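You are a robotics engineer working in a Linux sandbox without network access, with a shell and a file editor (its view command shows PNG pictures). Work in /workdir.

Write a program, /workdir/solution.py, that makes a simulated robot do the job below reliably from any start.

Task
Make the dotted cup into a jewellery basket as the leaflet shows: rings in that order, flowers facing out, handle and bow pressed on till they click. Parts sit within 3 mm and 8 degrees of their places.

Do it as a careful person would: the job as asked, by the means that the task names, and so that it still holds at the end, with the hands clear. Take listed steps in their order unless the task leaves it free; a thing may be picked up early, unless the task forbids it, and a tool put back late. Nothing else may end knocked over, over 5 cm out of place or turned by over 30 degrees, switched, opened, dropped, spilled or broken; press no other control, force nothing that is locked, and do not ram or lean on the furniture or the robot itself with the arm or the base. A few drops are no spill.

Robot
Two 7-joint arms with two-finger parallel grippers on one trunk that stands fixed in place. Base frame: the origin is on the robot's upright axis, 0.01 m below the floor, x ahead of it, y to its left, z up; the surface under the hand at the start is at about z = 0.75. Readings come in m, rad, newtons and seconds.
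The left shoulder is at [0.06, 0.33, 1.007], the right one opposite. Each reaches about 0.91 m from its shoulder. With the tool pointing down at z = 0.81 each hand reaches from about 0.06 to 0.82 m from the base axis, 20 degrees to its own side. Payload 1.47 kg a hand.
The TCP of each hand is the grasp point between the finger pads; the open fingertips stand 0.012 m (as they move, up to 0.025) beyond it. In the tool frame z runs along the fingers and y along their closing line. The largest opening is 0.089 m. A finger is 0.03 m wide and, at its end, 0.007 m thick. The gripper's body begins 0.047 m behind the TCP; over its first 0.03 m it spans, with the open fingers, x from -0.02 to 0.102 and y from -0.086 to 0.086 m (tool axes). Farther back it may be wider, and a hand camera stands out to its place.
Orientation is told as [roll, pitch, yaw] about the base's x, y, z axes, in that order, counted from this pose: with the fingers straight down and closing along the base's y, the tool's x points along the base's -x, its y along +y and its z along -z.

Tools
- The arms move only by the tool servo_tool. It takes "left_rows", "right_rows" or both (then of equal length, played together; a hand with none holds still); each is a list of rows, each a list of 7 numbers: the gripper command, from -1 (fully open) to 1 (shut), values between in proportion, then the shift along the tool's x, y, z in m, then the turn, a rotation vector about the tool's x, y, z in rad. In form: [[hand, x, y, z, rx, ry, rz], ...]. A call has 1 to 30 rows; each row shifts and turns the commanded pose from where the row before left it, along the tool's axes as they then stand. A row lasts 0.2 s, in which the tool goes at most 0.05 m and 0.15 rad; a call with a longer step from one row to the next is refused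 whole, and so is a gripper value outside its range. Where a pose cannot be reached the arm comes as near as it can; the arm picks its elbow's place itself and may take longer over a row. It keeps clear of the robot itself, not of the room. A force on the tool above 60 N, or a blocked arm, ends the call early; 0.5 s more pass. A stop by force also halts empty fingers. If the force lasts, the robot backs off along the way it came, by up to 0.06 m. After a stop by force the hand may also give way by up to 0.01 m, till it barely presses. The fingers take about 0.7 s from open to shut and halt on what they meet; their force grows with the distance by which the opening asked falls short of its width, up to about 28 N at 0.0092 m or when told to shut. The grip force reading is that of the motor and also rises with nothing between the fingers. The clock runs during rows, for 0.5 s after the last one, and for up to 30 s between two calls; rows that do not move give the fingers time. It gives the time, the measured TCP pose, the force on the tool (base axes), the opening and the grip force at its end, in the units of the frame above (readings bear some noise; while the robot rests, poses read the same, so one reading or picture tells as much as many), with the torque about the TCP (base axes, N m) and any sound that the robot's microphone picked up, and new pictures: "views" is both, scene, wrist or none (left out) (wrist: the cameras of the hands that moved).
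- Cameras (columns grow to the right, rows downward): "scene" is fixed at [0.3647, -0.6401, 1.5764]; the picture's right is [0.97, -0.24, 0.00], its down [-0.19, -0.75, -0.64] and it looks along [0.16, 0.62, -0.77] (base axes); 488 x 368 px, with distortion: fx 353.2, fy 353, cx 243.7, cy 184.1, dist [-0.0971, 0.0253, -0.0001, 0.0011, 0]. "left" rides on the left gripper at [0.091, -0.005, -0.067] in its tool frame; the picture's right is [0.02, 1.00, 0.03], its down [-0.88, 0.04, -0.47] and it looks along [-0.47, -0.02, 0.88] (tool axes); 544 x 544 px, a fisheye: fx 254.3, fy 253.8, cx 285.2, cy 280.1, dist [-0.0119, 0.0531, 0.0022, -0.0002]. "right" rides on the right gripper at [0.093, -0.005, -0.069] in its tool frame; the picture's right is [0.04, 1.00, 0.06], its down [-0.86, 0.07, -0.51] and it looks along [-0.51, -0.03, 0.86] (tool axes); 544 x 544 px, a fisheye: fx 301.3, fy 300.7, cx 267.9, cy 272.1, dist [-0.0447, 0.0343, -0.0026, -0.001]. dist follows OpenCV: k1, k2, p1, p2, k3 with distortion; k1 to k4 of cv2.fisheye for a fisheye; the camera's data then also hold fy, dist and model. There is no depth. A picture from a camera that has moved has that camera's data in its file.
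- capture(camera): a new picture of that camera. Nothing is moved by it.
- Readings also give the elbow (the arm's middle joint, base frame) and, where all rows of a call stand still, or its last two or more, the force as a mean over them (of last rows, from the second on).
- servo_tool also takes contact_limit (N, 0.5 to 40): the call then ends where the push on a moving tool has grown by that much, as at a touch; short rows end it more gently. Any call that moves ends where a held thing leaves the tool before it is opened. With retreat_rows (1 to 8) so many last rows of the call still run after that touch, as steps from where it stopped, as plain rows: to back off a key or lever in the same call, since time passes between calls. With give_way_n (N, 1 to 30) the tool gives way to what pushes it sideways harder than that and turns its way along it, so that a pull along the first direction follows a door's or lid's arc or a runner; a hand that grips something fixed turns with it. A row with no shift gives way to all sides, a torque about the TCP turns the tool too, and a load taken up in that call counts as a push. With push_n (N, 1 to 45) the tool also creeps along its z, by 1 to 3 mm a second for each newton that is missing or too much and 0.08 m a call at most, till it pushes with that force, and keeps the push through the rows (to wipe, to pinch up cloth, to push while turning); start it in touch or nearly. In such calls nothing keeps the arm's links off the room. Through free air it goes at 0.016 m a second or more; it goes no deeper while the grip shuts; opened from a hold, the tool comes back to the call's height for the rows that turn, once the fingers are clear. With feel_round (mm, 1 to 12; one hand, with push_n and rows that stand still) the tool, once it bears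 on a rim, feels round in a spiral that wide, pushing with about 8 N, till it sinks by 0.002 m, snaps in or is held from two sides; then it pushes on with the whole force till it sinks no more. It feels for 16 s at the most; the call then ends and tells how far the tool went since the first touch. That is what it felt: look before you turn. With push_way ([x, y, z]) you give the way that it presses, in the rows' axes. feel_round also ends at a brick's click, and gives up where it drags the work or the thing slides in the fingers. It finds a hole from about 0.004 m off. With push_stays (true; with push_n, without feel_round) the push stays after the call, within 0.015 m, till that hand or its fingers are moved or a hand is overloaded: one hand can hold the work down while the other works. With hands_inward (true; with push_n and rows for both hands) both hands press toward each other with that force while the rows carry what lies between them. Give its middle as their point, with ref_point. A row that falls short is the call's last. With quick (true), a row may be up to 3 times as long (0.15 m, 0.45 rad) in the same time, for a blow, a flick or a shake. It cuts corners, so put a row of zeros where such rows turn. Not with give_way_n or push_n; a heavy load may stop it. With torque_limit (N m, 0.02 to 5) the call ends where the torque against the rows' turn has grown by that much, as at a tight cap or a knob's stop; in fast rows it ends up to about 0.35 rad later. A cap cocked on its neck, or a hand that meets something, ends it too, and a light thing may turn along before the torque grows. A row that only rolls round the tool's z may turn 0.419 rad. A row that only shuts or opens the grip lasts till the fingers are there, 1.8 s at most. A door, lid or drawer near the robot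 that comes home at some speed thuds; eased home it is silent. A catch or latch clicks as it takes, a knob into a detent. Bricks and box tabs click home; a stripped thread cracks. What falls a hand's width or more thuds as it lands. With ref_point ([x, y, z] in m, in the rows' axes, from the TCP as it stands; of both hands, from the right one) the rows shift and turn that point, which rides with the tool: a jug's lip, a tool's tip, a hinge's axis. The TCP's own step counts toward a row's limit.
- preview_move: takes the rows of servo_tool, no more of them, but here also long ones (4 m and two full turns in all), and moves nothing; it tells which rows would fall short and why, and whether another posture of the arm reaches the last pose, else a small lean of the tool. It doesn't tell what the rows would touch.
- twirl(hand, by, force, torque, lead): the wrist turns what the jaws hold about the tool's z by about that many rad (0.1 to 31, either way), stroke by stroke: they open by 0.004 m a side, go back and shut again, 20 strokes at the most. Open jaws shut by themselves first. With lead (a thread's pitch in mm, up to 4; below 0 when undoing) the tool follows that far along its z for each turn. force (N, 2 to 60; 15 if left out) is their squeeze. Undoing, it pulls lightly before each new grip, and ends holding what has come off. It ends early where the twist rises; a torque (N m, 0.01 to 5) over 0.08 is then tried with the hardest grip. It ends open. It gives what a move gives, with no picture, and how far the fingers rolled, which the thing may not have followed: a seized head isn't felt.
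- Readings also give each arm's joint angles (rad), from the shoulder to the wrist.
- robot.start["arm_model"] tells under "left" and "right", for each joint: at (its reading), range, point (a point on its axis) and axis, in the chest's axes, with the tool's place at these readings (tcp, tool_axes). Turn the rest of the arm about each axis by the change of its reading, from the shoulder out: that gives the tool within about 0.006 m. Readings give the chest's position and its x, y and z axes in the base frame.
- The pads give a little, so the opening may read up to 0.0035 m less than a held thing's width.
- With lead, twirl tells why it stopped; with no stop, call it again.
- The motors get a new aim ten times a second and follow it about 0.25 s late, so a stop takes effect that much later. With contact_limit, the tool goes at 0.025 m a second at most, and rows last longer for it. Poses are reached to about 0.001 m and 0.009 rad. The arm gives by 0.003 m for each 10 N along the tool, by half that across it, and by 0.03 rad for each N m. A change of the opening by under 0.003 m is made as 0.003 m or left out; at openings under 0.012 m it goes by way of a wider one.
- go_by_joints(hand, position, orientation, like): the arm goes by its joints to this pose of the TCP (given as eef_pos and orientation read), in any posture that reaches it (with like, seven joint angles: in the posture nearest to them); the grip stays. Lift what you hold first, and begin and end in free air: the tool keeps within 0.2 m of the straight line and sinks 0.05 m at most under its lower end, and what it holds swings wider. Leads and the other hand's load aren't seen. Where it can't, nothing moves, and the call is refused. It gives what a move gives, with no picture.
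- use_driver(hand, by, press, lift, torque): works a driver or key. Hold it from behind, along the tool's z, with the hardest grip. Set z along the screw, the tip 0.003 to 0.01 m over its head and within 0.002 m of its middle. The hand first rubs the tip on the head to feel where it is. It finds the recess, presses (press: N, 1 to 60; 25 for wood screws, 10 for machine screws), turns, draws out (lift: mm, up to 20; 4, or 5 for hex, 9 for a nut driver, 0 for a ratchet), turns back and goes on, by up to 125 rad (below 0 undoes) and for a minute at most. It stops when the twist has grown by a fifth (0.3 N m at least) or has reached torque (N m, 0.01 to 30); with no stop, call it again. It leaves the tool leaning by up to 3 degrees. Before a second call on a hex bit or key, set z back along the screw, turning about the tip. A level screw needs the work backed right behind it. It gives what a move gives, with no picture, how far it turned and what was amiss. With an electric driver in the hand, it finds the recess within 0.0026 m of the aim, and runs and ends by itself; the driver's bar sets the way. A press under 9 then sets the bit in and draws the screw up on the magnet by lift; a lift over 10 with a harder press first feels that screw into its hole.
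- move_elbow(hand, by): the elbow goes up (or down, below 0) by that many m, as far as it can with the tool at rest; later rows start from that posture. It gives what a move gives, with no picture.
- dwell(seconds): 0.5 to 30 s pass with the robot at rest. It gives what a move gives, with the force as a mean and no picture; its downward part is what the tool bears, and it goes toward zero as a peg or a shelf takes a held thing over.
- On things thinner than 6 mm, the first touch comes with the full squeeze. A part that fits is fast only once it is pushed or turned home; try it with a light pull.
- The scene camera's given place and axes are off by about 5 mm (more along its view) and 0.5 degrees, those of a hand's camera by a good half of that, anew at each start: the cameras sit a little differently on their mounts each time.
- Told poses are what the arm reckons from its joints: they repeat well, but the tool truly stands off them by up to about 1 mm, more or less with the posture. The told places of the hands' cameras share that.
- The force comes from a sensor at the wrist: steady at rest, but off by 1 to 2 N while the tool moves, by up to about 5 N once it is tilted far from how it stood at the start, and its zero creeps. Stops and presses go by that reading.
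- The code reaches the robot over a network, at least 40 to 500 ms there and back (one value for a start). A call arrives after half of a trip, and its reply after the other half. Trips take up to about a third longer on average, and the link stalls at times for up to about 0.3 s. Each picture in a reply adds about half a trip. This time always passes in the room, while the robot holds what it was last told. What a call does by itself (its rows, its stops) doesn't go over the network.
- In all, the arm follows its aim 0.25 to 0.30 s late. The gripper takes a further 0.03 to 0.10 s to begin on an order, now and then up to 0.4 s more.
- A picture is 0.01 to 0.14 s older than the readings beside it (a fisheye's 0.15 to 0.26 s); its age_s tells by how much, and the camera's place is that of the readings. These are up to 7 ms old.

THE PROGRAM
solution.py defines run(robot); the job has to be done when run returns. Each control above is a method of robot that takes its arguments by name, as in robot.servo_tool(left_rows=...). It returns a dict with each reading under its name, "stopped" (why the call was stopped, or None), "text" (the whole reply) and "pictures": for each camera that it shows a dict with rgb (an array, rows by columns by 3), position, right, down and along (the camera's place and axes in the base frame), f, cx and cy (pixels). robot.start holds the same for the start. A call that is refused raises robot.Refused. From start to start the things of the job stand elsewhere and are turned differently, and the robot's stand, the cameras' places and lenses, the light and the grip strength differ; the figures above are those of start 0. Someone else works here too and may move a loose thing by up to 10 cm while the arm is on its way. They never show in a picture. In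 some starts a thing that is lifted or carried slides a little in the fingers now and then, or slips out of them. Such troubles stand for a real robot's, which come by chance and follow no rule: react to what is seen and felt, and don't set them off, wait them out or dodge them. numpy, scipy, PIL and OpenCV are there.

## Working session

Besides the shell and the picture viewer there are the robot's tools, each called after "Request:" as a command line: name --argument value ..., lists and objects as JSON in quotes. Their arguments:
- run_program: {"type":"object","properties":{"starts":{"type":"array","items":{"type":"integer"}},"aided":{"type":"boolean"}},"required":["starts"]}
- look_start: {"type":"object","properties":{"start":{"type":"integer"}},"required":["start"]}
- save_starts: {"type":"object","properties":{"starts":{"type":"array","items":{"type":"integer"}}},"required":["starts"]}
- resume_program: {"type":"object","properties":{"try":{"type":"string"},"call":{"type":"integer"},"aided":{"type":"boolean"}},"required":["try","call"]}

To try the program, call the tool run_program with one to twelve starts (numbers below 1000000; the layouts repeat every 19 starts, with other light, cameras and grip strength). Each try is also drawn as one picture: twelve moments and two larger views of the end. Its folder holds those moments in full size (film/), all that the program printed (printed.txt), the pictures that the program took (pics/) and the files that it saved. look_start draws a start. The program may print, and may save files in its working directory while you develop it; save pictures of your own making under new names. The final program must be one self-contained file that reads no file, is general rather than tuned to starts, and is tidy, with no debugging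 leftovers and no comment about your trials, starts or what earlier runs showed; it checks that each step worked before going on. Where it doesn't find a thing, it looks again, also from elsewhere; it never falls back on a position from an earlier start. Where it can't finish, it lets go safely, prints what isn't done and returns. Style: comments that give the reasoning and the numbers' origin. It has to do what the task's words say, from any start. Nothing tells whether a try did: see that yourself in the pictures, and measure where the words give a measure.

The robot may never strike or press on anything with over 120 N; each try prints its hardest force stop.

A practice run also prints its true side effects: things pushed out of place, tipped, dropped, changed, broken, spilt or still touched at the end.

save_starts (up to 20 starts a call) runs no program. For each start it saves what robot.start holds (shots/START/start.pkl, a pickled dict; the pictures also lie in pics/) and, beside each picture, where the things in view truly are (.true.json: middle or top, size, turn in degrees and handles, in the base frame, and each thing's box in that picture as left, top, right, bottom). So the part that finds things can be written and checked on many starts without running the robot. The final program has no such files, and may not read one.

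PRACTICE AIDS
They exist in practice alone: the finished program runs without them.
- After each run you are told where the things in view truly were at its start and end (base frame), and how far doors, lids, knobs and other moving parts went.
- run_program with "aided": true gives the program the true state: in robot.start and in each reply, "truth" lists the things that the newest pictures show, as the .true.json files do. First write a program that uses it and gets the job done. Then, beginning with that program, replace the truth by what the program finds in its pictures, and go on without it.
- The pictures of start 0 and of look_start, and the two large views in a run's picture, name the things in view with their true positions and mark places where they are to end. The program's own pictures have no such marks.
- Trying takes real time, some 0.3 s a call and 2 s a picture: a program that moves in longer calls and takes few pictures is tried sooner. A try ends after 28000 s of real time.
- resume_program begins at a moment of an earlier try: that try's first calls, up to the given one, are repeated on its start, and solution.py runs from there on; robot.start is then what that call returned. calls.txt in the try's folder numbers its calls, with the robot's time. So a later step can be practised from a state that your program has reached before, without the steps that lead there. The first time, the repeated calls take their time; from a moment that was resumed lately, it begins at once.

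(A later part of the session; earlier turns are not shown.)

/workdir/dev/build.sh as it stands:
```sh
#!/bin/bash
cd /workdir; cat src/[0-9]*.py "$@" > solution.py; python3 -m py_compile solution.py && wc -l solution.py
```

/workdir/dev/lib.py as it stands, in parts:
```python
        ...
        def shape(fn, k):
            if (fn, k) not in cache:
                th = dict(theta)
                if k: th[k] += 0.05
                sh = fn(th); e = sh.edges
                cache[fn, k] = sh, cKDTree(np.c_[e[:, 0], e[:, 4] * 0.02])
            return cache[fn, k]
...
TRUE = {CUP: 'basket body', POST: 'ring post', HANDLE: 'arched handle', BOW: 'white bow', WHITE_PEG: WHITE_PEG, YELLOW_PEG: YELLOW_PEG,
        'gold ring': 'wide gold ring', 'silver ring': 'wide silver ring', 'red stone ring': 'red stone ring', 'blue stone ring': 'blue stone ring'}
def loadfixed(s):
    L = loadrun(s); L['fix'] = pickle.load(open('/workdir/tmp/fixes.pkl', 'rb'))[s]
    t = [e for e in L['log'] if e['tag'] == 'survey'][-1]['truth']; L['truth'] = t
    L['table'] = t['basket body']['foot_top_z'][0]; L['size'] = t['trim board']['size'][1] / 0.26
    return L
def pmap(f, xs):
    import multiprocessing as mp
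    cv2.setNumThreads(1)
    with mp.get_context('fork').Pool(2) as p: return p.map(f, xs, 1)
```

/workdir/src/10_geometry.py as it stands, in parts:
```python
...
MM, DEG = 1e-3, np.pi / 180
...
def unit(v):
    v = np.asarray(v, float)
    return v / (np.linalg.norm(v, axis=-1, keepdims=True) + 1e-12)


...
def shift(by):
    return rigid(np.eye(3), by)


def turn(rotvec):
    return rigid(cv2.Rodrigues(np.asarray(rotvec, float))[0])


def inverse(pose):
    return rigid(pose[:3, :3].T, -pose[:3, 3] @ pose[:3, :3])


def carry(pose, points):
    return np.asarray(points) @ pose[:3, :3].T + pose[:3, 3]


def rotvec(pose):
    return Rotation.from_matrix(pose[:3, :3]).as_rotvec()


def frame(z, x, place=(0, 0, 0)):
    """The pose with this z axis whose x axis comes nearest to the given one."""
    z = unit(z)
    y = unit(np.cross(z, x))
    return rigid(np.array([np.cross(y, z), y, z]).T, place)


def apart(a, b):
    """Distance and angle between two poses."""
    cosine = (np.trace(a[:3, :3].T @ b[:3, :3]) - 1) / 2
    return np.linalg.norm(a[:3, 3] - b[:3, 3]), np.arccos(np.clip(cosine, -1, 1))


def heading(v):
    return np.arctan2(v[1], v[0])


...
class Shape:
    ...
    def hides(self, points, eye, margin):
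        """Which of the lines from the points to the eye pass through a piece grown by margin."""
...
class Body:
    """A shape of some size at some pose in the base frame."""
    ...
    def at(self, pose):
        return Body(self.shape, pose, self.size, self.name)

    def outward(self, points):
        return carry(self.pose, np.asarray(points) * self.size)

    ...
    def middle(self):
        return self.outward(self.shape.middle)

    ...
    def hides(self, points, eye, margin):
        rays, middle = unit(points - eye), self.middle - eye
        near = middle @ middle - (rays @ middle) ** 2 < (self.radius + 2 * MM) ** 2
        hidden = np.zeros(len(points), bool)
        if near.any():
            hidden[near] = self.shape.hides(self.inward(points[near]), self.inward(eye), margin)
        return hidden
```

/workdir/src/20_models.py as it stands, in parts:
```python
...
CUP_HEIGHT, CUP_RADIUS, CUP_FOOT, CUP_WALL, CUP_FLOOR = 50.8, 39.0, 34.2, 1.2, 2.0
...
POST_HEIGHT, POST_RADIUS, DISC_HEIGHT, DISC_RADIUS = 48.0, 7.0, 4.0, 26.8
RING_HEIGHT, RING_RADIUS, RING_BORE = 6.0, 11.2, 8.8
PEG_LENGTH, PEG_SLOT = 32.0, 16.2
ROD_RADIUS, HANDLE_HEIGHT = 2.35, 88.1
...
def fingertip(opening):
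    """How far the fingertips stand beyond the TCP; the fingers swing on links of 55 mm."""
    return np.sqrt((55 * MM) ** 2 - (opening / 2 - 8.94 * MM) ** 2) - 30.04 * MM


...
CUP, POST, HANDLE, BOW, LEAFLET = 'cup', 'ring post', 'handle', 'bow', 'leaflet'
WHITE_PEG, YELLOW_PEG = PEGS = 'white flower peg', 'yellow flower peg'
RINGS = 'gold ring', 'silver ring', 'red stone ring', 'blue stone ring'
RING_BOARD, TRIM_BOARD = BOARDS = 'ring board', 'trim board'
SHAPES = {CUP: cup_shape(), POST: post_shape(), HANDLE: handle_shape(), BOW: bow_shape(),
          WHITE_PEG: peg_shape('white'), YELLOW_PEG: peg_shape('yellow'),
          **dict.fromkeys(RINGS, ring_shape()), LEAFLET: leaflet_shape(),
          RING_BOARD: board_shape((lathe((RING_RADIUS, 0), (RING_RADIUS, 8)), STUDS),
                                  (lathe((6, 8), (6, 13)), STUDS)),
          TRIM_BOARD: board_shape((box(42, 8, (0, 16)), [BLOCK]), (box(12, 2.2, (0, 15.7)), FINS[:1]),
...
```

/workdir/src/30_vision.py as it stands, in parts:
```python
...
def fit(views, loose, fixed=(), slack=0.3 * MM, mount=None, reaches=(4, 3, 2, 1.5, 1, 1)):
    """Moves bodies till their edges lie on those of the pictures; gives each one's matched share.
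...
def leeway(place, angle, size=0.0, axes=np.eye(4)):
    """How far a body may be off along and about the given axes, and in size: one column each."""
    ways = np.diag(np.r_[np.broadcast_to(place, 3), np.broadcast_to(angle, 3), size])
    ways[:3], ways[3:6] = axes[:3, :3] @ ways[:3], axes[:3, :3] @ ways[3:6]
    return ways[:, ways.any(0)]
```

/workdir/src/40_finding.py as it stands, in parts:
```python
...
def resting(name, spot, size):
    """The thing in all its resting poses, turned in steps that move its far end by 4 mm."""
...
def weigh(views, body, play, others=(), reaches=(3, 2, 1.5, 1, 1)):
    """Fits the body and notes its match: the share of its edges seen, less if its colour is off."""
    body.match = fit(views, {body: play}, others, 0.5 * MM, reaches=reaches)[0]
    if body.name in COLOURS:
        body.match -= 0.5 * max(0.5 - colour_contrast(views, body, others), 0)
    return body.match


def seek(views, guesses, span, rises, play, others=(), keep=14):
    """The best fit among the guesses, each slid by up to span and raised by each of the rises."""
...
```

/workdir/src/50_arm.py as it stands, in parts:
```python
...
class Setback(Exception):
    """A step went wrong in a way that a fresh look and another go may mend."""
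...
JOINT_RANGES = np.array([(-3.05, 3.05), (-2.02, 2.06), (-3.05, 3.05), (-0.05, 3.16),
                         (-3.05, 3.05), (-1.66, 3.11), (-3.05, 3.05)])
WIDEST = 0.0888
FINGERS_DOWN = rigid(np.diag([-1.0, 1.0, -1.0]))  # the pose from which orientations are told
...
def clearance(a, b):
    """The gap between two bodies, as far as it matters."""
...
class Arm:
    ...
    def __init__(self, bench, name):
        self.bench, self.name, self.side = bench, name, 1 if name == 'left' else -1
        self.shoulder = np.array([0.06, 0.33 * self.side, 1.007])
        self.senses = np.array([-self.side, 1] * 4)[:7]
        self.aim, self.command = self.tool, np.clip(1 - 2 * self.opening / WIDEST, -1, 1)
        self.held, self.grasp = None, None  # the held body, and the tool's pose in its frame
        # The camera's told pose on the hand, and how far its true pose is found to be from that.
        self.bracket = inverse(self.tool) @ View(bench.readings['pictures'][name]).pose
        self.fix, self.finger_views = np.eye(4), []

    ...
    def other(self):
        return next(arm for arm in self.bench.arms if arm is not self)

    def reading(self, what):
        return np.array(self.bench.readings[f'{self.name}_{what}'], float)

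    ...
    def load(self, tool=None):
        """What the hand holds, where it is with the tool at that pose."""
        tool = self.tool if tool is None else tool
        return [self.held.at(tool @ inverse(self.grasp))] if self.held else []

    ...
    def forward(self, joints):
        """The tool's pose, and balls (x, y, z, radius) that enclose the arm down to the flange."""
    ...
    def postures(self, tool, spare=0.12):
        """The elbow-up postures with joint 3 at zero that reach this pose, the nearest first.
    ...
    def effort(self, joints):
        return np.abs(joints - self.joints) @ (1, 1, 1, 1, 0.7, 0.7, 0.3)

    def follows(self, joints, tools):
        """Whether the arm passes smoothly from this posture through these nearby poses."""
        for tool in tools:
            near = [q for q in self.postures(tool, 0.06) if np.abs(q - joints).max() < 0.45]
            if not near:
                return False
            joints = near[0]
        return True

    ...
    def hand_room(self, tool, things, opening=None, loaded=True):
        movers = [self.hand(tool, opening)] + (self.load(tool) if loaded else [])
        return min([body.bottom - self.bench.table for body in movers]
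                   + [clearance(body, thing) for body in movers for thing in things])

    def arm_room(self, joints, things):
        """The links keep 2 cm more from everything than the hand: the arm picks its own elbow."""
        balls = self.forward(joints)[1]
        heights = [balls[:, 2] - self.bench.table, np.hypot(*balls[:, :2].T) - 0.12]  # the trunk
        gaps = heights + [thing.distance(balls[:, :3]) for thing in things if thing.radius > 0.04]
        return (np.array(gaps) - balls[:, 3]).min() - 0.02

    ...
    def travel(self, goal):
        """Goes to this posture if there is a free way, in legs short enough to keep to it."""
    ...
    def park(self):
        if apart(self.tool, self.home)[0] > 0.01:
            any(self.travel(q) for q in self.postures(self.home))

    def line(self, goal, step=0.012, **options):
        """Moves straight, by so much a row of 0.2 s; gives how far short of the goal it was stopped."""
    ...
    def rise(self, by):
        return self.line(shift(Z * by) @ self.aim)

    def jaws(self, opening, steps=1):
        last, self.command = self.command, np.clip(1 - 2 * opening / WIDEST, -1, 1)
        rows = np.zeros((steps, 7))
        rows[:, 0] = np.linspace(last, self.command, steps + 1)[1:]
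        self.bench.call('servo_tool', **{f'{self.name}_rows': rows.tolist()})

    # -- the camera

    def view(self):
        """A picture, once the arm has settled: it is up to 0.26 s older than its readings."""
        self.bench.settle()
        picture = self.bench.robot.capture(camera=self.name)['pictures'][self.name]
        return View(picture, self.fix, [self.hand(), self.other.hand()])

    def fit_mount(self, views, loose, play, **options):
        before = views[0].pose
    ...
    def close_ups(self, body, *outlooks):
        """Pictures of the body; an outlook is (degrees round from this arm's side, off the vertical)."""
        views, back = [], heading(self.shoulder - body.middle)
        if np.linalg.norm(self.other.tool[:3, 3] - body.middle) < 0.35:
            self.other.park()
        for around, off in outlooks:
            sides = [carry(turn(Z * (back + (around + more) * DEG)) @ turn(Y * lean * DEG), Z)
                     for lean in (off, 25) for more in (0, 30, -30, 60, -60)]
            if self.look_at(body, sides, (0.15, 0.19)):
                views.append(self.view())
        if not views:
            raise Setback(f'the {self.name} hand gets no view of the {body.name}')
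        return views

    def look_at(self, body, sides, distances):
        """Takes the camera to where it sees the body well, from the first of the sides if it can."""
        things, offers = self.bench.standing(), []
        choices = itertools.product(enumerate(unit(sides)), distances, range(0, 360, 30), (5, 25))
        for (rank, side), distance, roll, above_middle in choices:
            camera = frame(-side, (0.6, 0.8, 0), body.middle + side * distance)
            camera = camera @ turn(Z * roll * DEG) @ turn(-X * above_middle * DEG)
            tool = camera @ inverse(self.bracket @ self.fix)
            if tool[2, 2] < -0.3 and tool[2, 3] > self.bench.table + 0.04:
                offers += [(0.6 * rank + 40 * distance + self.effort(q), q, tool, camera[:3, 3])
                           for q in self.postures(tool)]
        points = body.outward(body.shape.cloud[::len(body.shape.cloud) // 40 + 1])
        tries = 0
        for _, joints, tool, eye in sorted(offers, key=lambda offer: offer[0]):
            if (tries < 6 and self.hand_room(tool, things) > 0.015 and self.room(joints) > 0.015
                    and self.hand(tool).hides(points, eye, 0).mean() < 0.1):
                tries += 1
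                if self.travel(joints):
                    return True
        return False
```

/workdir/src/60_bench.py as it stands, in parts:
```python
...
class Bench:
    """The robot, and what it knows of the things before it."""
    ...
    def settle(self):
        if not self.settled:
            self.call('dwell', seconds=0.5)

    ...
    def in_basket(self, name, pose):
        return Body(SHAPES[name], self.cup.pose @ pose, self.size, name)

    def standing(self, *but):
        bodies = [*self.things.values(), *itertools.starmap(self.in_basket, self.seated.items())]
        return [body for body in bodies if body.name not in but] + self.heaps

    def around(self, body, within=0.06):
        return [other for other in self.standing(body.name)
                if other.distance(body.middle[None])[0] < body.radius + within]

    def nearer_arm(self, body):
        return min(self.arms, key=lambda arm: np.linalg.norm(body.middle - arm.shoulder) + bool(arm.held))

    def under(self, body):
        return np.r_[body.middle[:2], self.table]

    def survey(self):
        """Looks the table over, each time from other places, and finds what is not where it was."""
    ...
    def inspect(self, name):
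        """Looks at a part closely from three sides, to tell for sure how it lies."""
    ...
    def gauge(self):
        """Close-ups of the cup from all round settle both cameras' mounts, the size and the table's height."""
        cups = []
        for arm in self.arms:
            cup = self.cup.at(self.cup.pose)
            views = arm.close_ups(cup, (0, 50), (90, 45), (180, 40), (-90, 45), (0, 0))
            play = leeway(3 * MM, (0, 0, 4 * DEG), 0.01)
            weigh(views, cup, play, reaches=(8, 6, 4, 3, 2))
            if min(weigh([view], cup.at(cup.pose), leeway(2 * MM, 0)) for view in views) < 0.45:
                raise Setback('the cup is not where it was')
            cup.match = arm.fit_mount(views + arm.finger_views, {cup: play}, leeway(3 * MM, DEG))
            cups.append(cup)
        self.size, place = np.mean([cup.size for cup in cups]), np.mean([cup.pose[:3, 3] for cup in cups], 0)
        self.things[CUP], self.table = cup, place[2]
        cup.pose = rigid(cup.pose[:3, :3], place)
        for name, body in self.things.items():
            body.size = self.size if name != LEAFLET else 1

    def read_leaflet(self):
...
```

```bash
cd /workdir && cat > src/70_handling.py <<'EOF'


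# ---------------------------------------------------------------- taking hold and letting go

def rim_pinch(angle):
    """Flat fingers on the curved wall stand 5 mm apart; the wall leans out by 5.4 degrees."""
    spoke = turn(Z * angle * DEG)
    return carry(spoke, (36, 0, CUP_HEIGHT - 6)), carry(spoke @ turn(Y * 5.4 * DEG), X), 4.9, 8


# Where each thing may be pinched, the best way first: the point between the pads, the closing line,
# the width there, and how far the fingertips should reach past the point (mm).
PINCHES = {CUP: [rim_pinch(side * (90 + off)) for off in (0, 20, -20, 40, -40) for side in (-1, 1)],
           POST: [((0, 0, 34), Y, 2 * POST_RADIUS, 7)],
           **dict.fromkeys(RINGS, [((0, 0, RING_HEIGHT / 2), Y, 2 * RING_RADIUS, 1.8)]),
           **dict.fromkeys(PEGS, [((0, 0, 26.5), X, 7.7, 4), ((0, 0, PEG_LENGTH / 2), Z, PEG_LENGTH, 5)]),
           HANDLE: [((0, 0, 86.5), Y, 2 * ROD_RADIUS, 10)] + [((x, 0, 49), X, 7, 4) for x in (-35, 35)],
           BOW: [((0, 0, 14.5), X, 45.8, 5), ((0, 0, 15), Y, 10.4, 5), ((0, 0, 10.9), Z, 22, 4)]}
HOVER = 0.04  # the hand comes and goes straight, from this high
Grip = collections.namedtuple('Grip', 'cost grasp width')


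def above(pose, by):
    return shift(Z * by) @ pose


def spun(pose, step=15):
    return [pose @ turn(Z * angle * DEG) for angle in range(0, 360, step)]


def grips(body, ends_upright):
    """All ways to pinch the body as it lies: deep in the fingers and with the hand upright first."""
    down, offers = -body.pose[2, :3], []
    for rank, (point, closing, width, depth) in enumerate(PINCHES[body.name]):
        if abs(closing @ down) > 0.35:
            continue
        width *= MM * body.size
        for tilt, side, less, aside in itertools.product(
                (0, 12, -12, 24, -24, 35, -35, 45, -45, 55, -55), (1, -1), range(4), (0, 4, -4, 7, -7, 9, -9, 11, -11)):
            x = np.cross(side * closing, down)
            grasp = frame(np.cross(x, side * closing), x, np.multiply(point, MM * body.size))
            grasp = grasp @ turn(Y * tilt * DEG) @ shift([aside * MM, 0, (depth - less) * MM - fingertip(width)])
            leans = np.arccos(np.clip([grasp[:3, 2] @ down, -grasp[2, 2] if ends_upright else 1], -1, 1))
            if leans.max() < 66 * DEG:
                offers.append(Grip(0.1 * rank + leans @ leans + 0.4 * less + (aside / 12) ** 2, grasp, width))
    return sorted(offers, key=lambda grip: grip.cost)


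def stance(arm, grip, poses, things, gapes, hover=HOVER):
    """The handiest of the poses at which the arm can have the body in this grip and open its fingers.

    Gives that pose and the first of the gapes (how much wider than the body) that has room, or None.
    """
    offers = []
    for pose in poses:
        tool = pose @ grip.grasp
        offers += [(arm.strain(q), pose, tool, q) for q in arm.postures(above(tool, hover), 0.18)]
    offers.sort(key=lambda offer: offer[0])
    for gape, room in itertools.product(gapes, (2.5 * MM, MM)[len(poses) < 3:]):
        for _, pose, tool, joints in offers:
            way = [above(tool, by) for by in np.linspace(hover, 0, 7)]
            if (arm.hand_room(tool, things, grip.width, False) > room
                    and all(arm.hand_room(stop, things, grip.width + gape, False) > room for stop in way[::-1])
                    and arm.arm_room(joints, things) > 0.005 and arm.follows(joints, way)):
                return pose, gape
    return None


def plan(bench, body, goals, ends_upright, hover=HOVER):
    """An arm and a grip with which the body gets from where it lies to one of the goals, or None."""
    round_ = RESTS[body.name][0][1] == 0 and body.pose[2, 2] > 0.9
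    starts, things = spun(body.pose) if round_ else [body.pose], bench.standing(body.name)
    arms = [arm for arm in bench.arms if np.linalg.norm((body.middle - arm.shoulder)[:2]) < 0.9]
    offers = [(grip.cost + 3 * np.linalg.norm(body.middle - arm.shoulder), grip, arm)
              for grip in grips(body, ends_upright) for arm in arms]
    for _, grip, arm in sorted(offers, key=lambda offer: offer[0]):
        hand = arm.hand(body.pose @ grip.grasp, grip.width + 3 * MM)
        if hand.bottom > body.bottom - 8 * MM * round_ and clearance(hand, body) > 0.7 * MM:
            start = stance(arm, grip, starts, things, (10 * MM, 6 * MM, 3.5 * MM))
            end = start and stance(arm, grip, goals, things, (4 * MM,), hover)
            if end:
                return arm, grip, *start, end[0]
    return None
EOF
python3 - <<'EOF'
p='/workdir/src/50_arm.py'; s=open(p).read()
s=s.replace('''    def follows(self''','''    def strain(self, joints):
        """Grows toward the ends of the joints' ranges, and with a twisted wrist."""
        low, high = JOINT_RANGES.T
        return (((2 * joints - low - high) / (high - low)) ** 4).sum() + 0.2 * abs(joints[4])

    def follows(self''')
open(p,'w').write(s)
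EOF
cat >> dev/lib.py <<'EOF'
def truebody(n, t, size, table):
    b = Body(SHAPES[n], turn(Z * t['yaw'] * DEG) @ turn(X * t['tilt'] * DEG) @ turn(Z * np.pi * (n in (*PEGS, BOW))), 1 if n == LEAFLET else size, n)
    b.pose = shift(np.r_[t['centre'][:2], max(t['foot_top_z'][0], table)] - np.r_[b.middle[:2], b.bottom]) @ b.pose
    return b
def fakebench(s):
    L = loadfixed(s)
    class R: start = pickle.load(open('/workdir/shots/0/start.pkl', 'rb'))
    b = Bench(R); b.readings = dict(R.start, **[e for e in L['log'] if e['tag'] == 'home'][-1]['state']); b.table, b.size = L['table'], L['size']
    for n, m in {**TRUE, LEAFLET: 'jewellery basket leaflet', RING_BOARD: RING_BOARD, TRIM_BOARD: TRIM_BOARD}.items():
        b.things[n] = truebody(n, L['truth'][m], b.size, b.table)
    for n in (POST, BOW, *PEGS, *RINGS):
        x = b.things[n]; h = x.bottom - b.table
        if abs(L['truth'][TRUE[n]]['tilt'] - 99) > 3: x.pose = shift(Z * (min(np.array([0, 5, 13]) * MM * b.size, key=lambda k: abs(k - h)) - h)) @ x.pose
        else: x.pose = shift(Z * 0.003) @ x.pose
    return b
def setarm(b, a, q):
    T = a.forward(q)[0]; b.readings[a.name + '_joint angles'] = q; b.readings[a.name + '_eef_pos'] = T[:3, 3]
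    b.readings[a.name + '_orientation'] = Rotation.from_matrix((T @ FINGERS_DOWN)[:3, :3]).as_euler('xyz')
EOF
cat > tmp/a.py <<'EOF'
exec(open('/workdir/dev/lib.py').read())
def one(s):
    b=fakebench(s); o='%2d '%s; S=b.size*MM
    work=shift([0.38,0,b.table])@turn(-Z*np.pi/2)
    def go(n,goals,up=True,hover=HOVER):
        nonlocal o
        t0=time.time(); body=b.things[n]; p=plan(b,body,goals,up,hover)
        if p:
            arm,g,st,gape,end=p; o+='%s %s c%.1f t%d g%d'%(n[:3],arm.name[0],g.cost,np.arccos(np.clip(-(st@g.grasp)[2,2],-1,1))/DEG+.5,gape/MM)
        else: o+='%s NONE'%n[:3]
        o+=' %.0fs|'%(time.time()-t0) if time.time()-t0>3 else '|'; return p
    go(CUP,[work]); b.cup.pose=work
    def seat(n,rel): del b.things[n]; b.seated[n]=rel
    rel=shift(Z*2*S); go(POST,spun(work@rel),hover=0.065); seat(POST,rel)
    for k,n in enumerate(RINGS):
        rel=shift(Z*(6+6*k)*S)
        if k==0: go(n,spun(work@shift(Z*max(14,6+6*k)*S)))
        seat(n,rel)
    for n,a in zip(PEGS,(np.pi,0)):
        rel=turn(Z*a)@shift(np.array([0,37.2,50.8-16.2])*S)@turn(-X*4*DEG); go(n,[work@rel]); seat(n,rel)
    rel=shift(Z*28*S); go(HANDLE,spun(work@rel,180)); seat(HANDLE,rel)
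    rel=shift(Z*(28+88.1-5.6)*S); go(BOW,spun(work@rel,180))
    return o
print('\n'.join(pmap(one,range(19))))
EOF
time python3 tmp/a.py 2>&1 | tail -30
```

```text
 0 cup l c0.0 t5 g10|rin l c0.0 t0 g10|gol l c0.0 t0 g10|whi r c2.1 t45 g10|yel r c0.5 t12 g10|han r c0.0 t3 g10|bow NONE|
 1 cup l c0.0 t5 g10|rin l c0.1 t12 g10|gol l c0.0 t0 g10|whi r c0.5 t12 g10|yel r c2.1 t45 g10|han r c0.0 t3 g10|bow NONE|
 2 cup r c0.0 t5 g10|rin l c0.1 t12 g10|gol l c0.0 t0 g10|whi r c1.8 t45 g10|yel r c1.8 t45 g10|han r c0.0 t3 g10|bow r c2.9 t45 g10|
 3 cup r c0.0 t5 g10|rin r c0.4 t24 g10|gol l c0.1 t0 g10|whi r c0.4 t24 g10|yel NONE|han r c0.0 t3 g10|bow NONE|
 4 cup r c0.0 t5 g10|rin l c0.0 t0 g10|gol l c0.0 t0 g10|whi r c1.8 t45 g10|yel r c1.8 t45 g10|han r c0.0 t3 g10|bow r c2.5 t45 g10|
 5 cup l c0.0 t5 g10|rin l c0.1 t12 g10|gol l c0.0 t0 g10|whi r c0.5 t12 g10|yel NONE|han r c0.0 t3 g10|bow r c2.9 t45 g10|
 6 cup l c0.0 t5 g10|rin l c0.0 t0 g10|gol l c0.0 t0 g10|whi r c0.5 t12 g10|yel NONE|han r c0.1 t12 g10|bow NONE|
 7 cup l c0.0 t5 g10|rin l c0.0 t0 g10|gol l c0.0 t0 g10|whi r c0.5 t12 g10|yel r c2.1 t45 g10|han r c0.0 t3 g10|bow NONE|
 8 cup l c0.0 t5 g10|rin l c0.0 t0 g10|gol l c0.0 t0 g10|whi r c2.1 t45 g10|yel NONE|han r c0.0 t4 g10|bow r c2.9 t45 g10|
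 9 cup l c0.0 t5 g10|rin l c0.0 t0 g10|gol l c0.0 t0 g10|whi r c2.1 t55 g10|yel r c2.1 t55 g10|han r c0.0 t4 g10|bow r c3.3 t45 g3|
10 cup l c0.0 t5 g10|rin l c0.4 t24 g10|gol l c0.0 t0 g10|whi r c2.4 t55 g6|yel NONE|han r c0.0 t3 g10|bow r c2.9 t45 g10|
11 cup r c0.0 t5 g10|rin l c0.0 t0 g10|gol l c0.0 t0 g10|whi r c2.1 t45 g10|yel NONE|han r c0.0 t3 g10|bow NONE|
12 cup r c0.0 t5 g10|rin l c0.1 t12 g10|gol l c0.0 t0 g10|whi r c0.5 t12 g10|yel NONE|han r c0.0 t3 g10|bow r c2.9 t45 g10|
13 cup l c0.0 t5 g10|rin l c0.0 t0 g10|gol l c0.0 t0 g10|whi r c0.4 t24 g10|yel NONE|han r c0.0 t3 g10|bow r c2.9 t45 g10|
14 cup r c0.1 t13 g10|rin l c0.0 t0 g10|gol l c0.0 t0 g10|whi r c0.5 t12 g10|yel r c2.1 t45 g10|han r c0.0 t3 g10|bow NONE|
15 cup r c0.0 t5 g10|rin r c0.4 t24 g10|gol r c0.0 t0 g10|whi r c1.8 t45 g10|yel r c1.3 t12 g10|han r c0.0 t3 g10|bow r c2.9 t45 g10|
16 cup r c0.0 t5 g10|rin l c0.4 t24 g10|gol l c0.0 t0 g10|whi r c2.1 t45 g10|yel NONE|han r c0.0 t3 g10|bow r c2.9 t45 g10|
17 cup l c0.0 t5 g10|rin l c0.0 t0 g10|gol l c0.0 t0 g10|whi r c1.8 t45 g6|yel r c1.8 t45 g10|han r c0.0 t3 g10|bow r c3.0 t45 g10|
18 cup l c0.0 t5 g10|rin l c0.0 t0 g10|gol l c0.0 t0 g10|whi r c1.8 t45 g10|yel NONE|han r c0.0 t3 g10|bow r c2.5 t35 g10|
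real	0m28.435s
user	0m52.142s
sys	0m0.441s
```

```bash
cd /workdir && python3 - <<'EOF'
p='/workdir/src/70_handling.py'; s=open(p).read()
s=s.replace("def grips(body, ends_upright):","def grips(body, goal):")
s=s.replace("[grasp[:3, 2] @ down, -grasp[2, 2] if ends_upright else 1]","[grasp[:3, 2] @ down, -(goal @ grasp)[2, 2]]")
s=s.replace("def plan(bench, body, goals, ends_upright, hover=HOVER):","def plan(bench, body, goals, hover=HOVER):").replace("grips(body, ends_upright)","grips(body, goals[0])")
s=s.replace("            way = [above(tool, by) for by in np.linspace(hover, 0, 7)]\n","            way = descent(tool, hover)\n")
s=s.replace("def spun(","""def descent(tool, height):
    return [above(tool, by) for by in np.linspace(height, 0, 7)]


def spun(""")
s=s.replace("                return arm, grip, *start, end[0]","                return Plan(arm, grip, *start, end[0])")
s=s.replace("'cost grasp width')\n","'cost grasp width')\nPlan = collections.namedtuple('Plan', 'arm grip start gape goal')\n")
s+='''

def take(body, way):
    """Picks the body up. The hand looks twice more on the way down: someone may have moved it."""
    arm, grip, bench = way.arm, way.grip, way.arm.bench
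    body.pose = way.start
    arm.go(above(body.pose @ grip.grasp, HOVER), descent(body.pose @ grip.grasp, HOVER))
    for height, gape, step in ((0.014, 0.03, 4 * MM), (0, way.gape, MM)):
        if height:
            arm.jaws(grip.width + way.gape)
        play = leeway((1.5 * MM, 1.5 * MM, 0.3 * MM), (0, 0, DEG))
        if weigh([arm.view()], body, play, bench.around(body), (6, 4, 3, 2, 1, 1)) < 0.35:
            body.match = 0
            raise Setback(f'the {body.name} is not where it was')
        tool = body.pose @ grip.grasp
        arm.line(above(tool, arm.aim[2, 3] - tool[2, 3]))
        if arm.line(above(tool, height), step, contact_limit=3) > 1.5 * MM:
            raise Setback(f'the fingers met something on the way to the {body.name}')
    arm.jaws(0)
    if abs(arm.opening - grip.width) > 3 * MM:
        arm.jaws(grip.width + way.gape)
        raise Setback(f'the fingers did not close on the {body.name} as they should')
    arm.held, arm.grasp, arm.width = bench.things.pop(body.name), inverse(body.pose) @ arm.tool, arm.opening
    arm.line(above(arm.aim, 0.016), 4 * MM)
    arm.rise(HOVER - 0.016)
    sight_load(arm, [arm.view()])


def sight_load(arm, views):
    """Finds how the body sits between the fingers now; it may have slid or turned on the pads."""
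    body, = arm.load()
    pivot = arm.tool @ shift(Z * (fingertip(arm.opening) - 5 * MM))
    play, others = leeway((2 * MM, 0.5 * MM, 2 * MM), (2 * DEG, 5 * DEG, 2 * DEG), axes=pivot), arm.bench.around(body)
    guesses = [body.at(pivot @ turn(Y * angle) @ inverse(pivot) @ body.pose)
               for angle in np.arange(-0.6, 0.6, 1.5 * MM / body.radius)]
    slid = seek(views, guesses, 7 * MM, np.linspace(-7, 7, 11) * MM, play, others, keep=4)
    body = slid if slid.match > weigh(views, body, play, others) + 0.04 else body
    arm.grasp = inverse(body.pose) @ arm.tool
    return body


def bring(arm, pose, hover):
    """Carries the body to above this pose, high enough to clear the basket even if that is moved."""
    bench = arm.bench
    top = max(body.outward(body.shape.corners)[:, 2].max() for body in bench.standing()
              if body.name in (CUP, *BOARDS, *bench.seated))
    lift = top + 0.012 - arm.load()[0].bottom
    if lift > 0 and arm.follows(arm.joints, descent(arm.tool, lift)[::-1]):
        arm.rise(lift)
    arm.go(above(pose @ arm.grasp, hover), descent(pose @ arm.grasp, hover))


def let_go(arm):
    """Opens the fingers as far as there is room and draws the hand straight up."""
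    body, = arm.load()
    things, arm.held = arm.bench.standing(), None
    gapes = [gape for gape in (10 * MM, 7 * MM) if all(
        arm.hand_room(stop, things, arm.opening + gape) > 2 * MM for stop in descent(arm.tool, HOVER))]
    arm.jaws(arm.opening + max(gapes, default=4 * MM))
    arm.line(above(arm.aim, 0.016), 4 * MM)
    arm.rise(HOVER)
    return body


def set_down(arm, pose):
    bench = arm.bench
    bring(arm, pose, HOVER)
    sight_load(arm, [arm.view()])
    short = arm.line(above(pose @ arm.grasp, 5 * MM), 4 * MM, contact_limit=3)
    if short < 5 * MM:
        arm.line(above(pose @ arm.grasp, -4 * MM), 0.7 * MM, contact_limit=2)
    body = let_go(arm)
    body.match, bench.things[body.name] = 1, body
'''
open(p,'w').write(s)
p='/workdir/src/50_arm.py'; s=open(p).read()
s=s.replace("        self.held, self.grasp = None, None  # the held body, and the tool's pose in its frame\n","        # The held body, the tool's pose in its frame, and the opening at which the fingers hold it.\n        self.held, self.grasp, self.width = None, None, 0.0\n")
a=s.index("    def look_at(")
s=s[:a]+'''    def look_at(self, body, sides, distances, shun=()):
        """Takes the camera to where it sees the body well, from the first of the sides if it can."""
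        things, offers = self.bench.standing() + list(shun), []
        aims = [(5, 0), (25, 0), (10, -22), (10, 22)]  # degrees above and beside the picture's middle
        for (rank, side), distance, roll, (up, aside) in itertools.product(
                enumerate(unit(sides)), distances, range(0, 360, 30), aims):
            camera = frame(-side, (0.6, 0.8, 0), body.middle + side * distance)
            camera = camera @ turn(Z * roll * DEG) @ turn((-up * DEG, aside * DEG, 0))
            tool = camera @ inverse(self.bracket @ self.fix)
            height = tool[2, 3] - self.bench.table
            if tool[2, 2] < -0.2 and height > 0.04:
                cost = 0.8 * rank + 40 * distance + bool(aside) + 40 * max(0.09 - height, 0)
                offers += [(cost + self.effort(q), q, tool, camera[:3, 3]) for q in self.postures(tool)]
        points = body.outward(body.shape.cloud[::len(body.shape.cloud) // 40 + 1])
        tries = 0
        for _, joints, tool, eye in sorted(offers, key=lambda offer: offer[0]):
            if (tries < 6 and self.hand(tool).hides(points, eye, 0).mean() < 0.1
                    and self.hand_room(tool, things) > 0.015 and self.room(joints) > 0.015):
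                tries += 1
                if self.travel(joints):
                    return True
        return False
'''
s=s.replace('''        views, back = [], heading(self.shoulder - body.middle)
''','''        views, back = [], heading(self.shoulder - body.middle)
        self.open_up()
''')
s=s.replace('''    # -- the camera
''','''    def open_up(self):
        """Gets the empty fingers out of the camera's way."""
        if not self.held and self.command > -1 and self.hand_room(self.tool, self.bench.standing(), WIDEST) > 5 * MM:
            self.jaws(WIDEST)

    # -- the camera
''')
s=s.replace('''            any(self.travel(q) for q in self.postures(self.home))
''','''            any(self.travel(q) for q in self.postures(self.home))
        self.open_up()
''')
open(p,'w').write(s)
EOF
cat > src/80_job.py <<'EOF'


# ---------------------------------------------------------------- the job

WORK_SPOT = np.array([0.38, 0.0])  # both hands reach it from all sides
SOCKET_DEPTH = 22


def free_spot(bench, name, wish, room):
    """The place on the bare table near the wished one that has about this much room around it."""
    spots = np.mgrid[0.3:0.5:0.01, -0.4:0.4:0.02, :1].reshape(3, -1).T + Z * bench.table
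    gaps = np.min([body.distance(spots + Z * 2 * MM) + (0.04 if body.name in BOARDS else 0)
                   for body in bench.standing(name)], 0)
    return spots[np.argmin(np.linalg.norm(spots[:, :2] - wish, axis=1) + 3 * np.maximum(room - gaps, 0))]


def fetch_cup(bench):
    bench.inspect(CUP)
    spot = shift(free_spot(bench, CUP, WORK_SPOT, 0.13))
    for yaw in (0, 20, -20, 45, -45):
        way = plan(bench, bench.cup, [spot @ turn(Z * (yaw - 90) * DEG)])
        if way:
            take(bench.cup, way)
            set_down(way.arm, way.goal)
            bench.cup.pose = frame(Z, bench.cup.pose[:3, 0], bench.under(bench.cup))
            return
    raise Setback('no hand can bring the cup nearer')


def seat(bench, name):
    """What the part goes on, its pose there, and from where it enters (in the host's frame)."""
    mm = MM * bench.size
    if name == POST:
        return CUP, shift(Z * CUP_FLOOR * mm), np.array([0, 7, CUP_HEIGHT]) * mm
    if name in RINGS:
        level = max(DISC_HEIGHT + RING_HEIGHT * sum(ring in bench.seated for ring in RINGS), 14)
        return POST, shift(Z * level * mm), Z * (POST_HEIGHT + 2 - level) * mm
    if name in PEGS:
        side = turn(Z * np.pi * (name == WHITE_PEG))
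        pose = side @ shift(np.array([0, 37.2, CUP_HEIGHT - PEG_SLOT]) * mm) @ turn(-X * 4 * DEG)
        return CUP, pose, carry(side, [0, 1.3, PEG_SLOT + 2]) * mm
    if name == HANDLE:
        return CUP, shift(Z * (CUP_HEIGHT - SOCKET_DEPTH) * mm), Z * (SOCKET_DEPTH + 2) * mm
    return HANDLE, shift(Z * (HANDLE_HEIGHT - 5.6) * mm), Z * 10 * mm


def lay_ready(bench, body, goals, hover):
    """Puts a part that lies awkwardly down again, nearer and turned so that it can be taken right."""
    spot = free_spot(bench, body.name, (0.4, 0.2 * bench.nearer_arm(body).side), 0.12)
    lies = [RESTS[body.name][body.name == HANDLE][0], -body.pose[2, :3] * (body.name != HANDLE)]
    offers = []
    for staged in resting(body.name, spot, body.size)[::3]:
        if any(-staged.pose[2, :3] @ down > 0.95 for down in lies):
            onward = plan(bench, staged, goals, hover)
            way = onward and plan(bench, body, [staged.pose])
            if way:
                offers.append((2 * onward.grip.cost + way.grip.cost, way))
    if not offers:
        raise Setback(f'no hand can take the {body.name} as it lies')
    way = min(offers, key=lambda offer: offer[0])[1]
    take(body, way)
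    set_down(way.arm, way.goal)


def host_body(bench, name):
    return bench.cup if name == CUP else bench.in_basket(name, bench.seated[name])


def align(arm, host_name, pose):
    """Holds the part at this pose on its host, correcting till both hands' cameras see it there."""
    bench = arm.bench
    for _ in range(4):
        views = [arm.view(), arm.other.view()]
        host, cup = host_body(bench, host_name), bench.cup
        loose = {host: leeway(MM, 1.5 * DEG), cup: leeway((1.5 * MM, 1.5 * MM, 0.5 * MM), (0, 0, DEG))}
        if fit(views, loose, bench.standing(host_name, CUP) + arm.load(), 0.5 * MM)[:-1].min() < 0.3:
            cup.match = 0
            raise Setback('the cup is not where it was')
        if host_name != CUP:
            bench.seated[host_name] = inverse(cup.pose) @ host.pose
        part = sight_load(arm, views)
        fit(views, {part: leeway(MM, 2 * DEG), **loose}, bench.standing(host_name, CUP), 0.5 * MM, reaches=(2, 1, 1))
        arm.grasp = inverse(part.pose) @ arm.tool
        goal = host.pose @ pose
        if RESTS[part.name][0][1] == 0:
            goal = frame(goal[:3, 2], part.pose[:3, 0], goal[:3, 3])
        distance, angle = apart(part.pose, goal)
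        NOTE('align', part.name, part.match, (goal - part.pose)[:3, 3] / MM, rotvec(goal @ inverse(part.pose)) / DEG)
        arm.line(goal @ inverse(part.pose) @ arm.aim, 3 * MM, contact_limit=4)
        if distance < 0.5 * MM and angle < 1.5 * DEG:
            break
    return host


def install(bench, name):
    for _ in range(3):
        bench.inspect(name)
        host_name, pose, entry = seat(bench, name)
        body, host, hover = bench.things[name], host_body(bench, host_name), entry[2] + 0.02
        goals = spun(host.pose @ pose, 360 if name in PEGS else 180 if name in (HANDLE, BOW) else 15)
        way = plan(bench, body, goals, hover)
        if way:
            break
        lay_ready(bench, body, goals, hover)
    else:
        raise Setback(f'no hand can put the {name} in its place')
    arm, pose = way.arm, inverse(host.pose) @ way.goal
    take(body, way)
    bring(arm, way.goal, hover)
    across = bench.cup.pose[:3, 0] * np.sign(bench.cup.pose[1, 0] * arm.other.side)
    sides = [carry(turn(Z * angle * DEG), across) + Z * (0.9 if host_name == POST else 0.5) for angle in (0, 20, -20, 40, -40, 70, -70)]
    arm.other.open_up()
    arm.other.look_at(Body(body.shape, host.pose @ shift(entry) @ pose, 0.1), sides, (0.15, 0.18, 0.22),
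                      [arm.hand(stop) for stop in descent(way.goal @ arm.grasp, hover)[::3]])
    host = align(arm, host_name, shift(entry + Z * 2 * MM) @ pose)
    down = -host.pose[:3, :3] @ (entry + Z * 2 * MM)
    home = shift(down) @ arm.aim
    EXPERIMENT(bench, arm, name, home)
    part = let_go(arm)
    bench.seated[name] = inverse(bench.cup.pose) @ part.pose
    arm.open_up()
    views = [arm.view(), arm.other.view()]
    part = seek(views, [part], 3 * MM, np.arange(-12, 4) * MM, leeway(MM, 3 * DEG), bench.standing(name))
    fit(views, {part: leeway(MM, 2 * DEG), bench.cup: leeway(MM, (0, 0, DEG))}, bench.standing(name, CUP), 0.5 * MM)
    bench.seated[name] = inverse(bench.cup.pose) @ part.pose
    NOTE('seated', name, part.match, bench.seated[name][:3, 3] / MM / bench.size, rotvec(inverse(host.pose @ pose) @ part.pose) / DEG)
EOF
cat > dev/spy.py <<'EOF'


# ======== development only: records what the program saw
import pickle, time, traceback, sys
NOTES = []
def NOTE(*a):
    NOTES.append('%d: ' % Spy.me.n + ' '.join(str(np.round(x, 2)) if isinstance(x, (float, np.ndarray, np.floating)) else str(x) for x in a))
class Spy:
    def __init__(self, robot):
        self._r = robot; self.start = robot.start; self.Refused = robot.Refused; Spy.me = self; self.bench = None
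        self.log = []; self.calls = []; self.truth = {}; self.state = robot.start; self.note(robot.start); self.tag = ''; self.n = 0; self.beliefs = []
    def note(self, rep):
        for t in rep.get('truth') or []:
            if isinstance(t, dict): self.truth[t['name']] = t
    def believe(self):
        b = self.bench
        if b:
            try: self.beliefs.append((self.n, {x.name: (x.pose, x.size, x.match) for x in b.standing() + b.left.load() + b.right.load() if x.name}, b.table))
            except KeyError: pass
    def __getattr__(self, name):
        def call(**kw):
            self.believe(); self.n += 1
            f = sys._getframe(1); st = []
            while f and f.f_code.co_name != 'run': st.append(f.f_code.co_name); f = f.f_back
            where = '/'.join(x for x in st[::-1] if x[0] != '<' and x not in ('call', 'view'))
            rep = getattr(self._r, name)(**kw); self.note(rep)
            if name == 'capture':
                pic = dict(rep['pictures'][kw['camera']]); pic['rgb'] = None
                self.log.append(dict(tag=self.tag, where=where, n=self.n, hand=kw['camera'], pic=pic, state={k: v for k, v in self.state.items() if k not in ('pictures', 'truth')}, truth=dict(self.truth)))
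            else:
                self.state = rep; self.calls.append((self.n, self.tag, where, name, kw, {k: v for k, v in rep.items() if k not in ('pictures', 'truth')}))
            return rep
        return call
    def dump(self, **extra):
        self.believe(); open('notes.txt', 'w').write('\n'.join(NOTES) + '\n')
        pickle.dump(dict(log=self.log, calls=self.calls, beliefs=self.beliefs, **extra), open('log.pkl', 'wb'))
EOF
cat > dev/e7.py <<'EOF'
def EXPERIMENT(bench, arm, name, home):
    f0 = arm.reading('force'); way = unit((home - arm.aim)[:3, 3])
    def say(what): NOTE(what, name, 'left', (home - arm.tool)[:3, 3] @ way / MM, 'F', arm.reading('force') - f0, 'w', arm.opening / MM, bench.readings['stopped'], [l for l in bench.readings['text'].split('\n') if 'sound' in l.lower() or 'click' in l.lower()])
    over = 0 if name in RINGS else 10 * MM
    arm.line(shift(way * over) @ home, MM, contact_limit=3); say('touch')
    if name in (*PEGS, HANDLE, BOW):
        for k in range(30):
            if k % 4 == 0: arm.other.view()
            arm.line(shift(way * MM) @ arm.aim, 0.5 * MM); bench.settle(); say('push')
            if abs(arm.reading('force') - f0)[2] > (12 if name in PEGS else 30): break
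def run(robot):
    spy = Spy(robot); b = spy.bench = Bench(spy)
    try:
        spy.tag = 'survey'; b.survey(); NOTE({n[:6]: round(x.match, 2) for n, x in b.things.items()}, len(b.heaps))
        spy.tag = 'leaflet'; order = b.read_leaflet(); NOTE(order)
        spy.tag = CUP; fetch_cup(b); b.gauge(); NOTE(b.size, b.table / MM)
        for name in (POST, RINGS[0], WHITE_PEG, HANDLE, BOW):
            spy.tag = name; install(b, name)
        for a in b.arms: a.park()
    except Exception:
        traceback.print_exc()
    print(spy.state['time'], spy.n, time.process_time())
    spy.dump(fix={a.name: a.fix for a in b.arms})
EOF
python3 - <<'EOF'
p='/workdir/src/60_bench.py'; s=open(p).read()
s=s.replace("        bodies = [*self.things.values(), *itertools.starmap(self.in_basket, self.seated.items())]\n","        bodies = [*self.things.values()] + [self.in_basket(*part) for part in self.seated.items() if CUP in self.things]\n")
open(p,'w').write(s)
EOF
dev/build.sh dev/spy.py dev/e7.py
```

```text
1619 solution.py
```

Request:
run_program --starts '[13]' --aided true

```text
start 13: the program ran to its end; ended at 252 s after 151 calls; force stops 0; side effects: none; picture: runs/012_start13/film.png
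truly, at the start (base frame, m): basket body middle [0.656, 0.042, 0.762], turned -94.0 degrees; ring post middle [0.676, 0.342, 0.766], turned -81.0 degrees; wide gold ring middle [0.669, 0.259, 0.752], turned -77.0 degrees; blue stone ring middle [0.671, 0.187, 0.752], turned 97.0 degrees; red stone ring middle [0.598, 0.184, 0.752], turned 154.0 degrees; wide silver ring middle [0.596, 0.257, 0.752], turned 176.0 degrees; white flower peg middle [0.47, -0.299, 0.752], turned -139.0 degrees; yellow flower peg middle [0.763, -0.182, 0.747], turned 172.0 degrees; arched handle middle [0.661, -0.211, 0.791], turned -93.0 degrees; white bow middle [0.633, -0.25, 0.747], turned -102.0 degrees; trim board middle [0.63, -0.251, 0.75], turned -93.0 degrees; ring board middle [0.679, 0.26, 0.745], turned -88.0 degrees; jewellery basket leaflet middle [0.911, -0.043, 0.868], turned -97.0 degrees
truly, at the end (base frame, m): basket body middle [0.38, 0.001, 0.762], turned -89.0 degrees; ring post middle [0.76, 0.295, 0.766], turned -76.0 degrees; wide gold ring middle [0.669, 0.259, 0.752], turned -77.0 degrees; blue stone ring middle [0.671, 0.187, 0.752], turned 97.0 degrees; red stone ring middle [0.598, 0.184, 0.752], turned 154.0 degrees; wide silver ring middle [0.596, 0.257, 0.752], turned 176.0 degrees; yellow flower peg middle [0.763, -0.182, 0.747], turned 172.0 degrees; arched handle middle [0.661, -0.211, 0.791], turned -93.0 degrees; white bow middle [0.633, -0.25, 0.747], turned -102.0 degrees; ring board middle [0.679, 0.26, 0.745], turned -88.0 degrees; trim board middle [0.63, -0.251, 0.75], turned -93.0 degrees; teal box left side middle [0.703, 0.517, 0.407], turned to -0.0 degrees (shut 90.0, open 0.0)
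truly, parts that move: teal box left side turns from 90 (shut) to 0 (open) degrees: -0 at the start, -0 to -0 on the way, -0 at the end
Traceback (most recent call last):
  File "solution.py", line 1614, in run
    spy.tag = name; install(b, name)
                    ~~~~~~~^^^^^^^^^
  File "solution.py", line 1531, in install
    bench.inspect(name)
    ~~~~~~~~~~~~~^^^^^^
  File "solution.py", line 1228, in inspect
    raise Setback(f'the {name} is not where it was')
<run_path>.Setback: the ring post is not where it was
251.7 151 52.312930503
```

```bash
cd /workdir && cat runs/012_start13/notes.txt; cat >> src/80_job.py <<'EOF'


def clear_hands(bench):
    """After a setback: the hands go up, and what they hold goes back on the table."""
    for arm in sorted(bench.arms, key=lambda arm: bool(arm.held)):
        if arm.hand_room(arm.tool, bench.standing()) < 0.02:
            arm.line(above(arm.aim, 0.06), 4 * MM, contact_limit=10)
        if arm.held and arm.opening < min(arm.width - 2 * MM, 0.5 * arm.width):
            arm.held = None
        if arm.held:
            body, = arm.load()
            pose = arm.held.pose
            spot = free_spot(bench, body.name, (0.4, 0.2 * arm.side), 0.12)
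            set_down(arm, shift(spot - np.r_[arm.held.middle[:2], arm.held.bottom]) @ pose)
        arm.park()


def persist(bench, step, *arguments):
    for attempt in range(3):
        try:
            if attempt:
                clear_hands(bench)
            return step(bench, *arguments)
        except Setback as setback:
            print(f'setback: {setback}')
    raise Setback('gave up')
EOF
python3 - <<'EOF'
p='/workdir/dev/e7.py'; s=open(p).read()
s=s.replace("fetch_cup(b); b.gauge()","persist(b, fetch_cup); persist(b, Bench.gauge)").replace("install(b, name)","persist(b, install, name)")
open(p,'w').write(s)
p='/workdir/src/60_bench.py'; s=open(p).read()
s=s.replace("""        cups = []
        for arm in self.arms:
            cup = self.cup.at""","""        cups = []
        if not self.cup.match:
            self.survey()
        for arm in self.arms:
            cup = self.cup.at""").replace("""< 0.45:
                raise Setback('the cup is""","""< 0.45:
                self.cup.match = 0
                raise Setback('the cup is""")
open(p,'w').write(s)
EOF
dev/build.sh dev/spy.py dev/e7.py; wc -l src/*
```

```text
61: {'leafle': np.float64(0.97), 'cup': np.float64(0.64), 'ring b': np.float64(0.86), 'trim b': np.float64(0.85), 'ring p': np.float64(0.9), 'handle': np.float64(0.86), 'gold r': np.float64(0.84), 'silver': np.float64(0.85), 'red st': np.float64(0.84), 'blue s': np.float64(0.89), 'bow': np.float64(0.65), 'yellow': np.float64(0.66), 'white ': np.float64(0.47)} 1
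71: ['gold ring', 'blue stone ring', 'red stone ring', 'silver ring']
140: 1.04 735.95
1648 solution.py
  222 src/10_geometry.py
  146 src/20_models.py
  194 src/30_vision.py
  182 src/40_finding.py
  351 src/50_arm.py
  181 src/60_bench.py
  161 src/70_handling.py
  152 src/80_job.py
 1589 total
```

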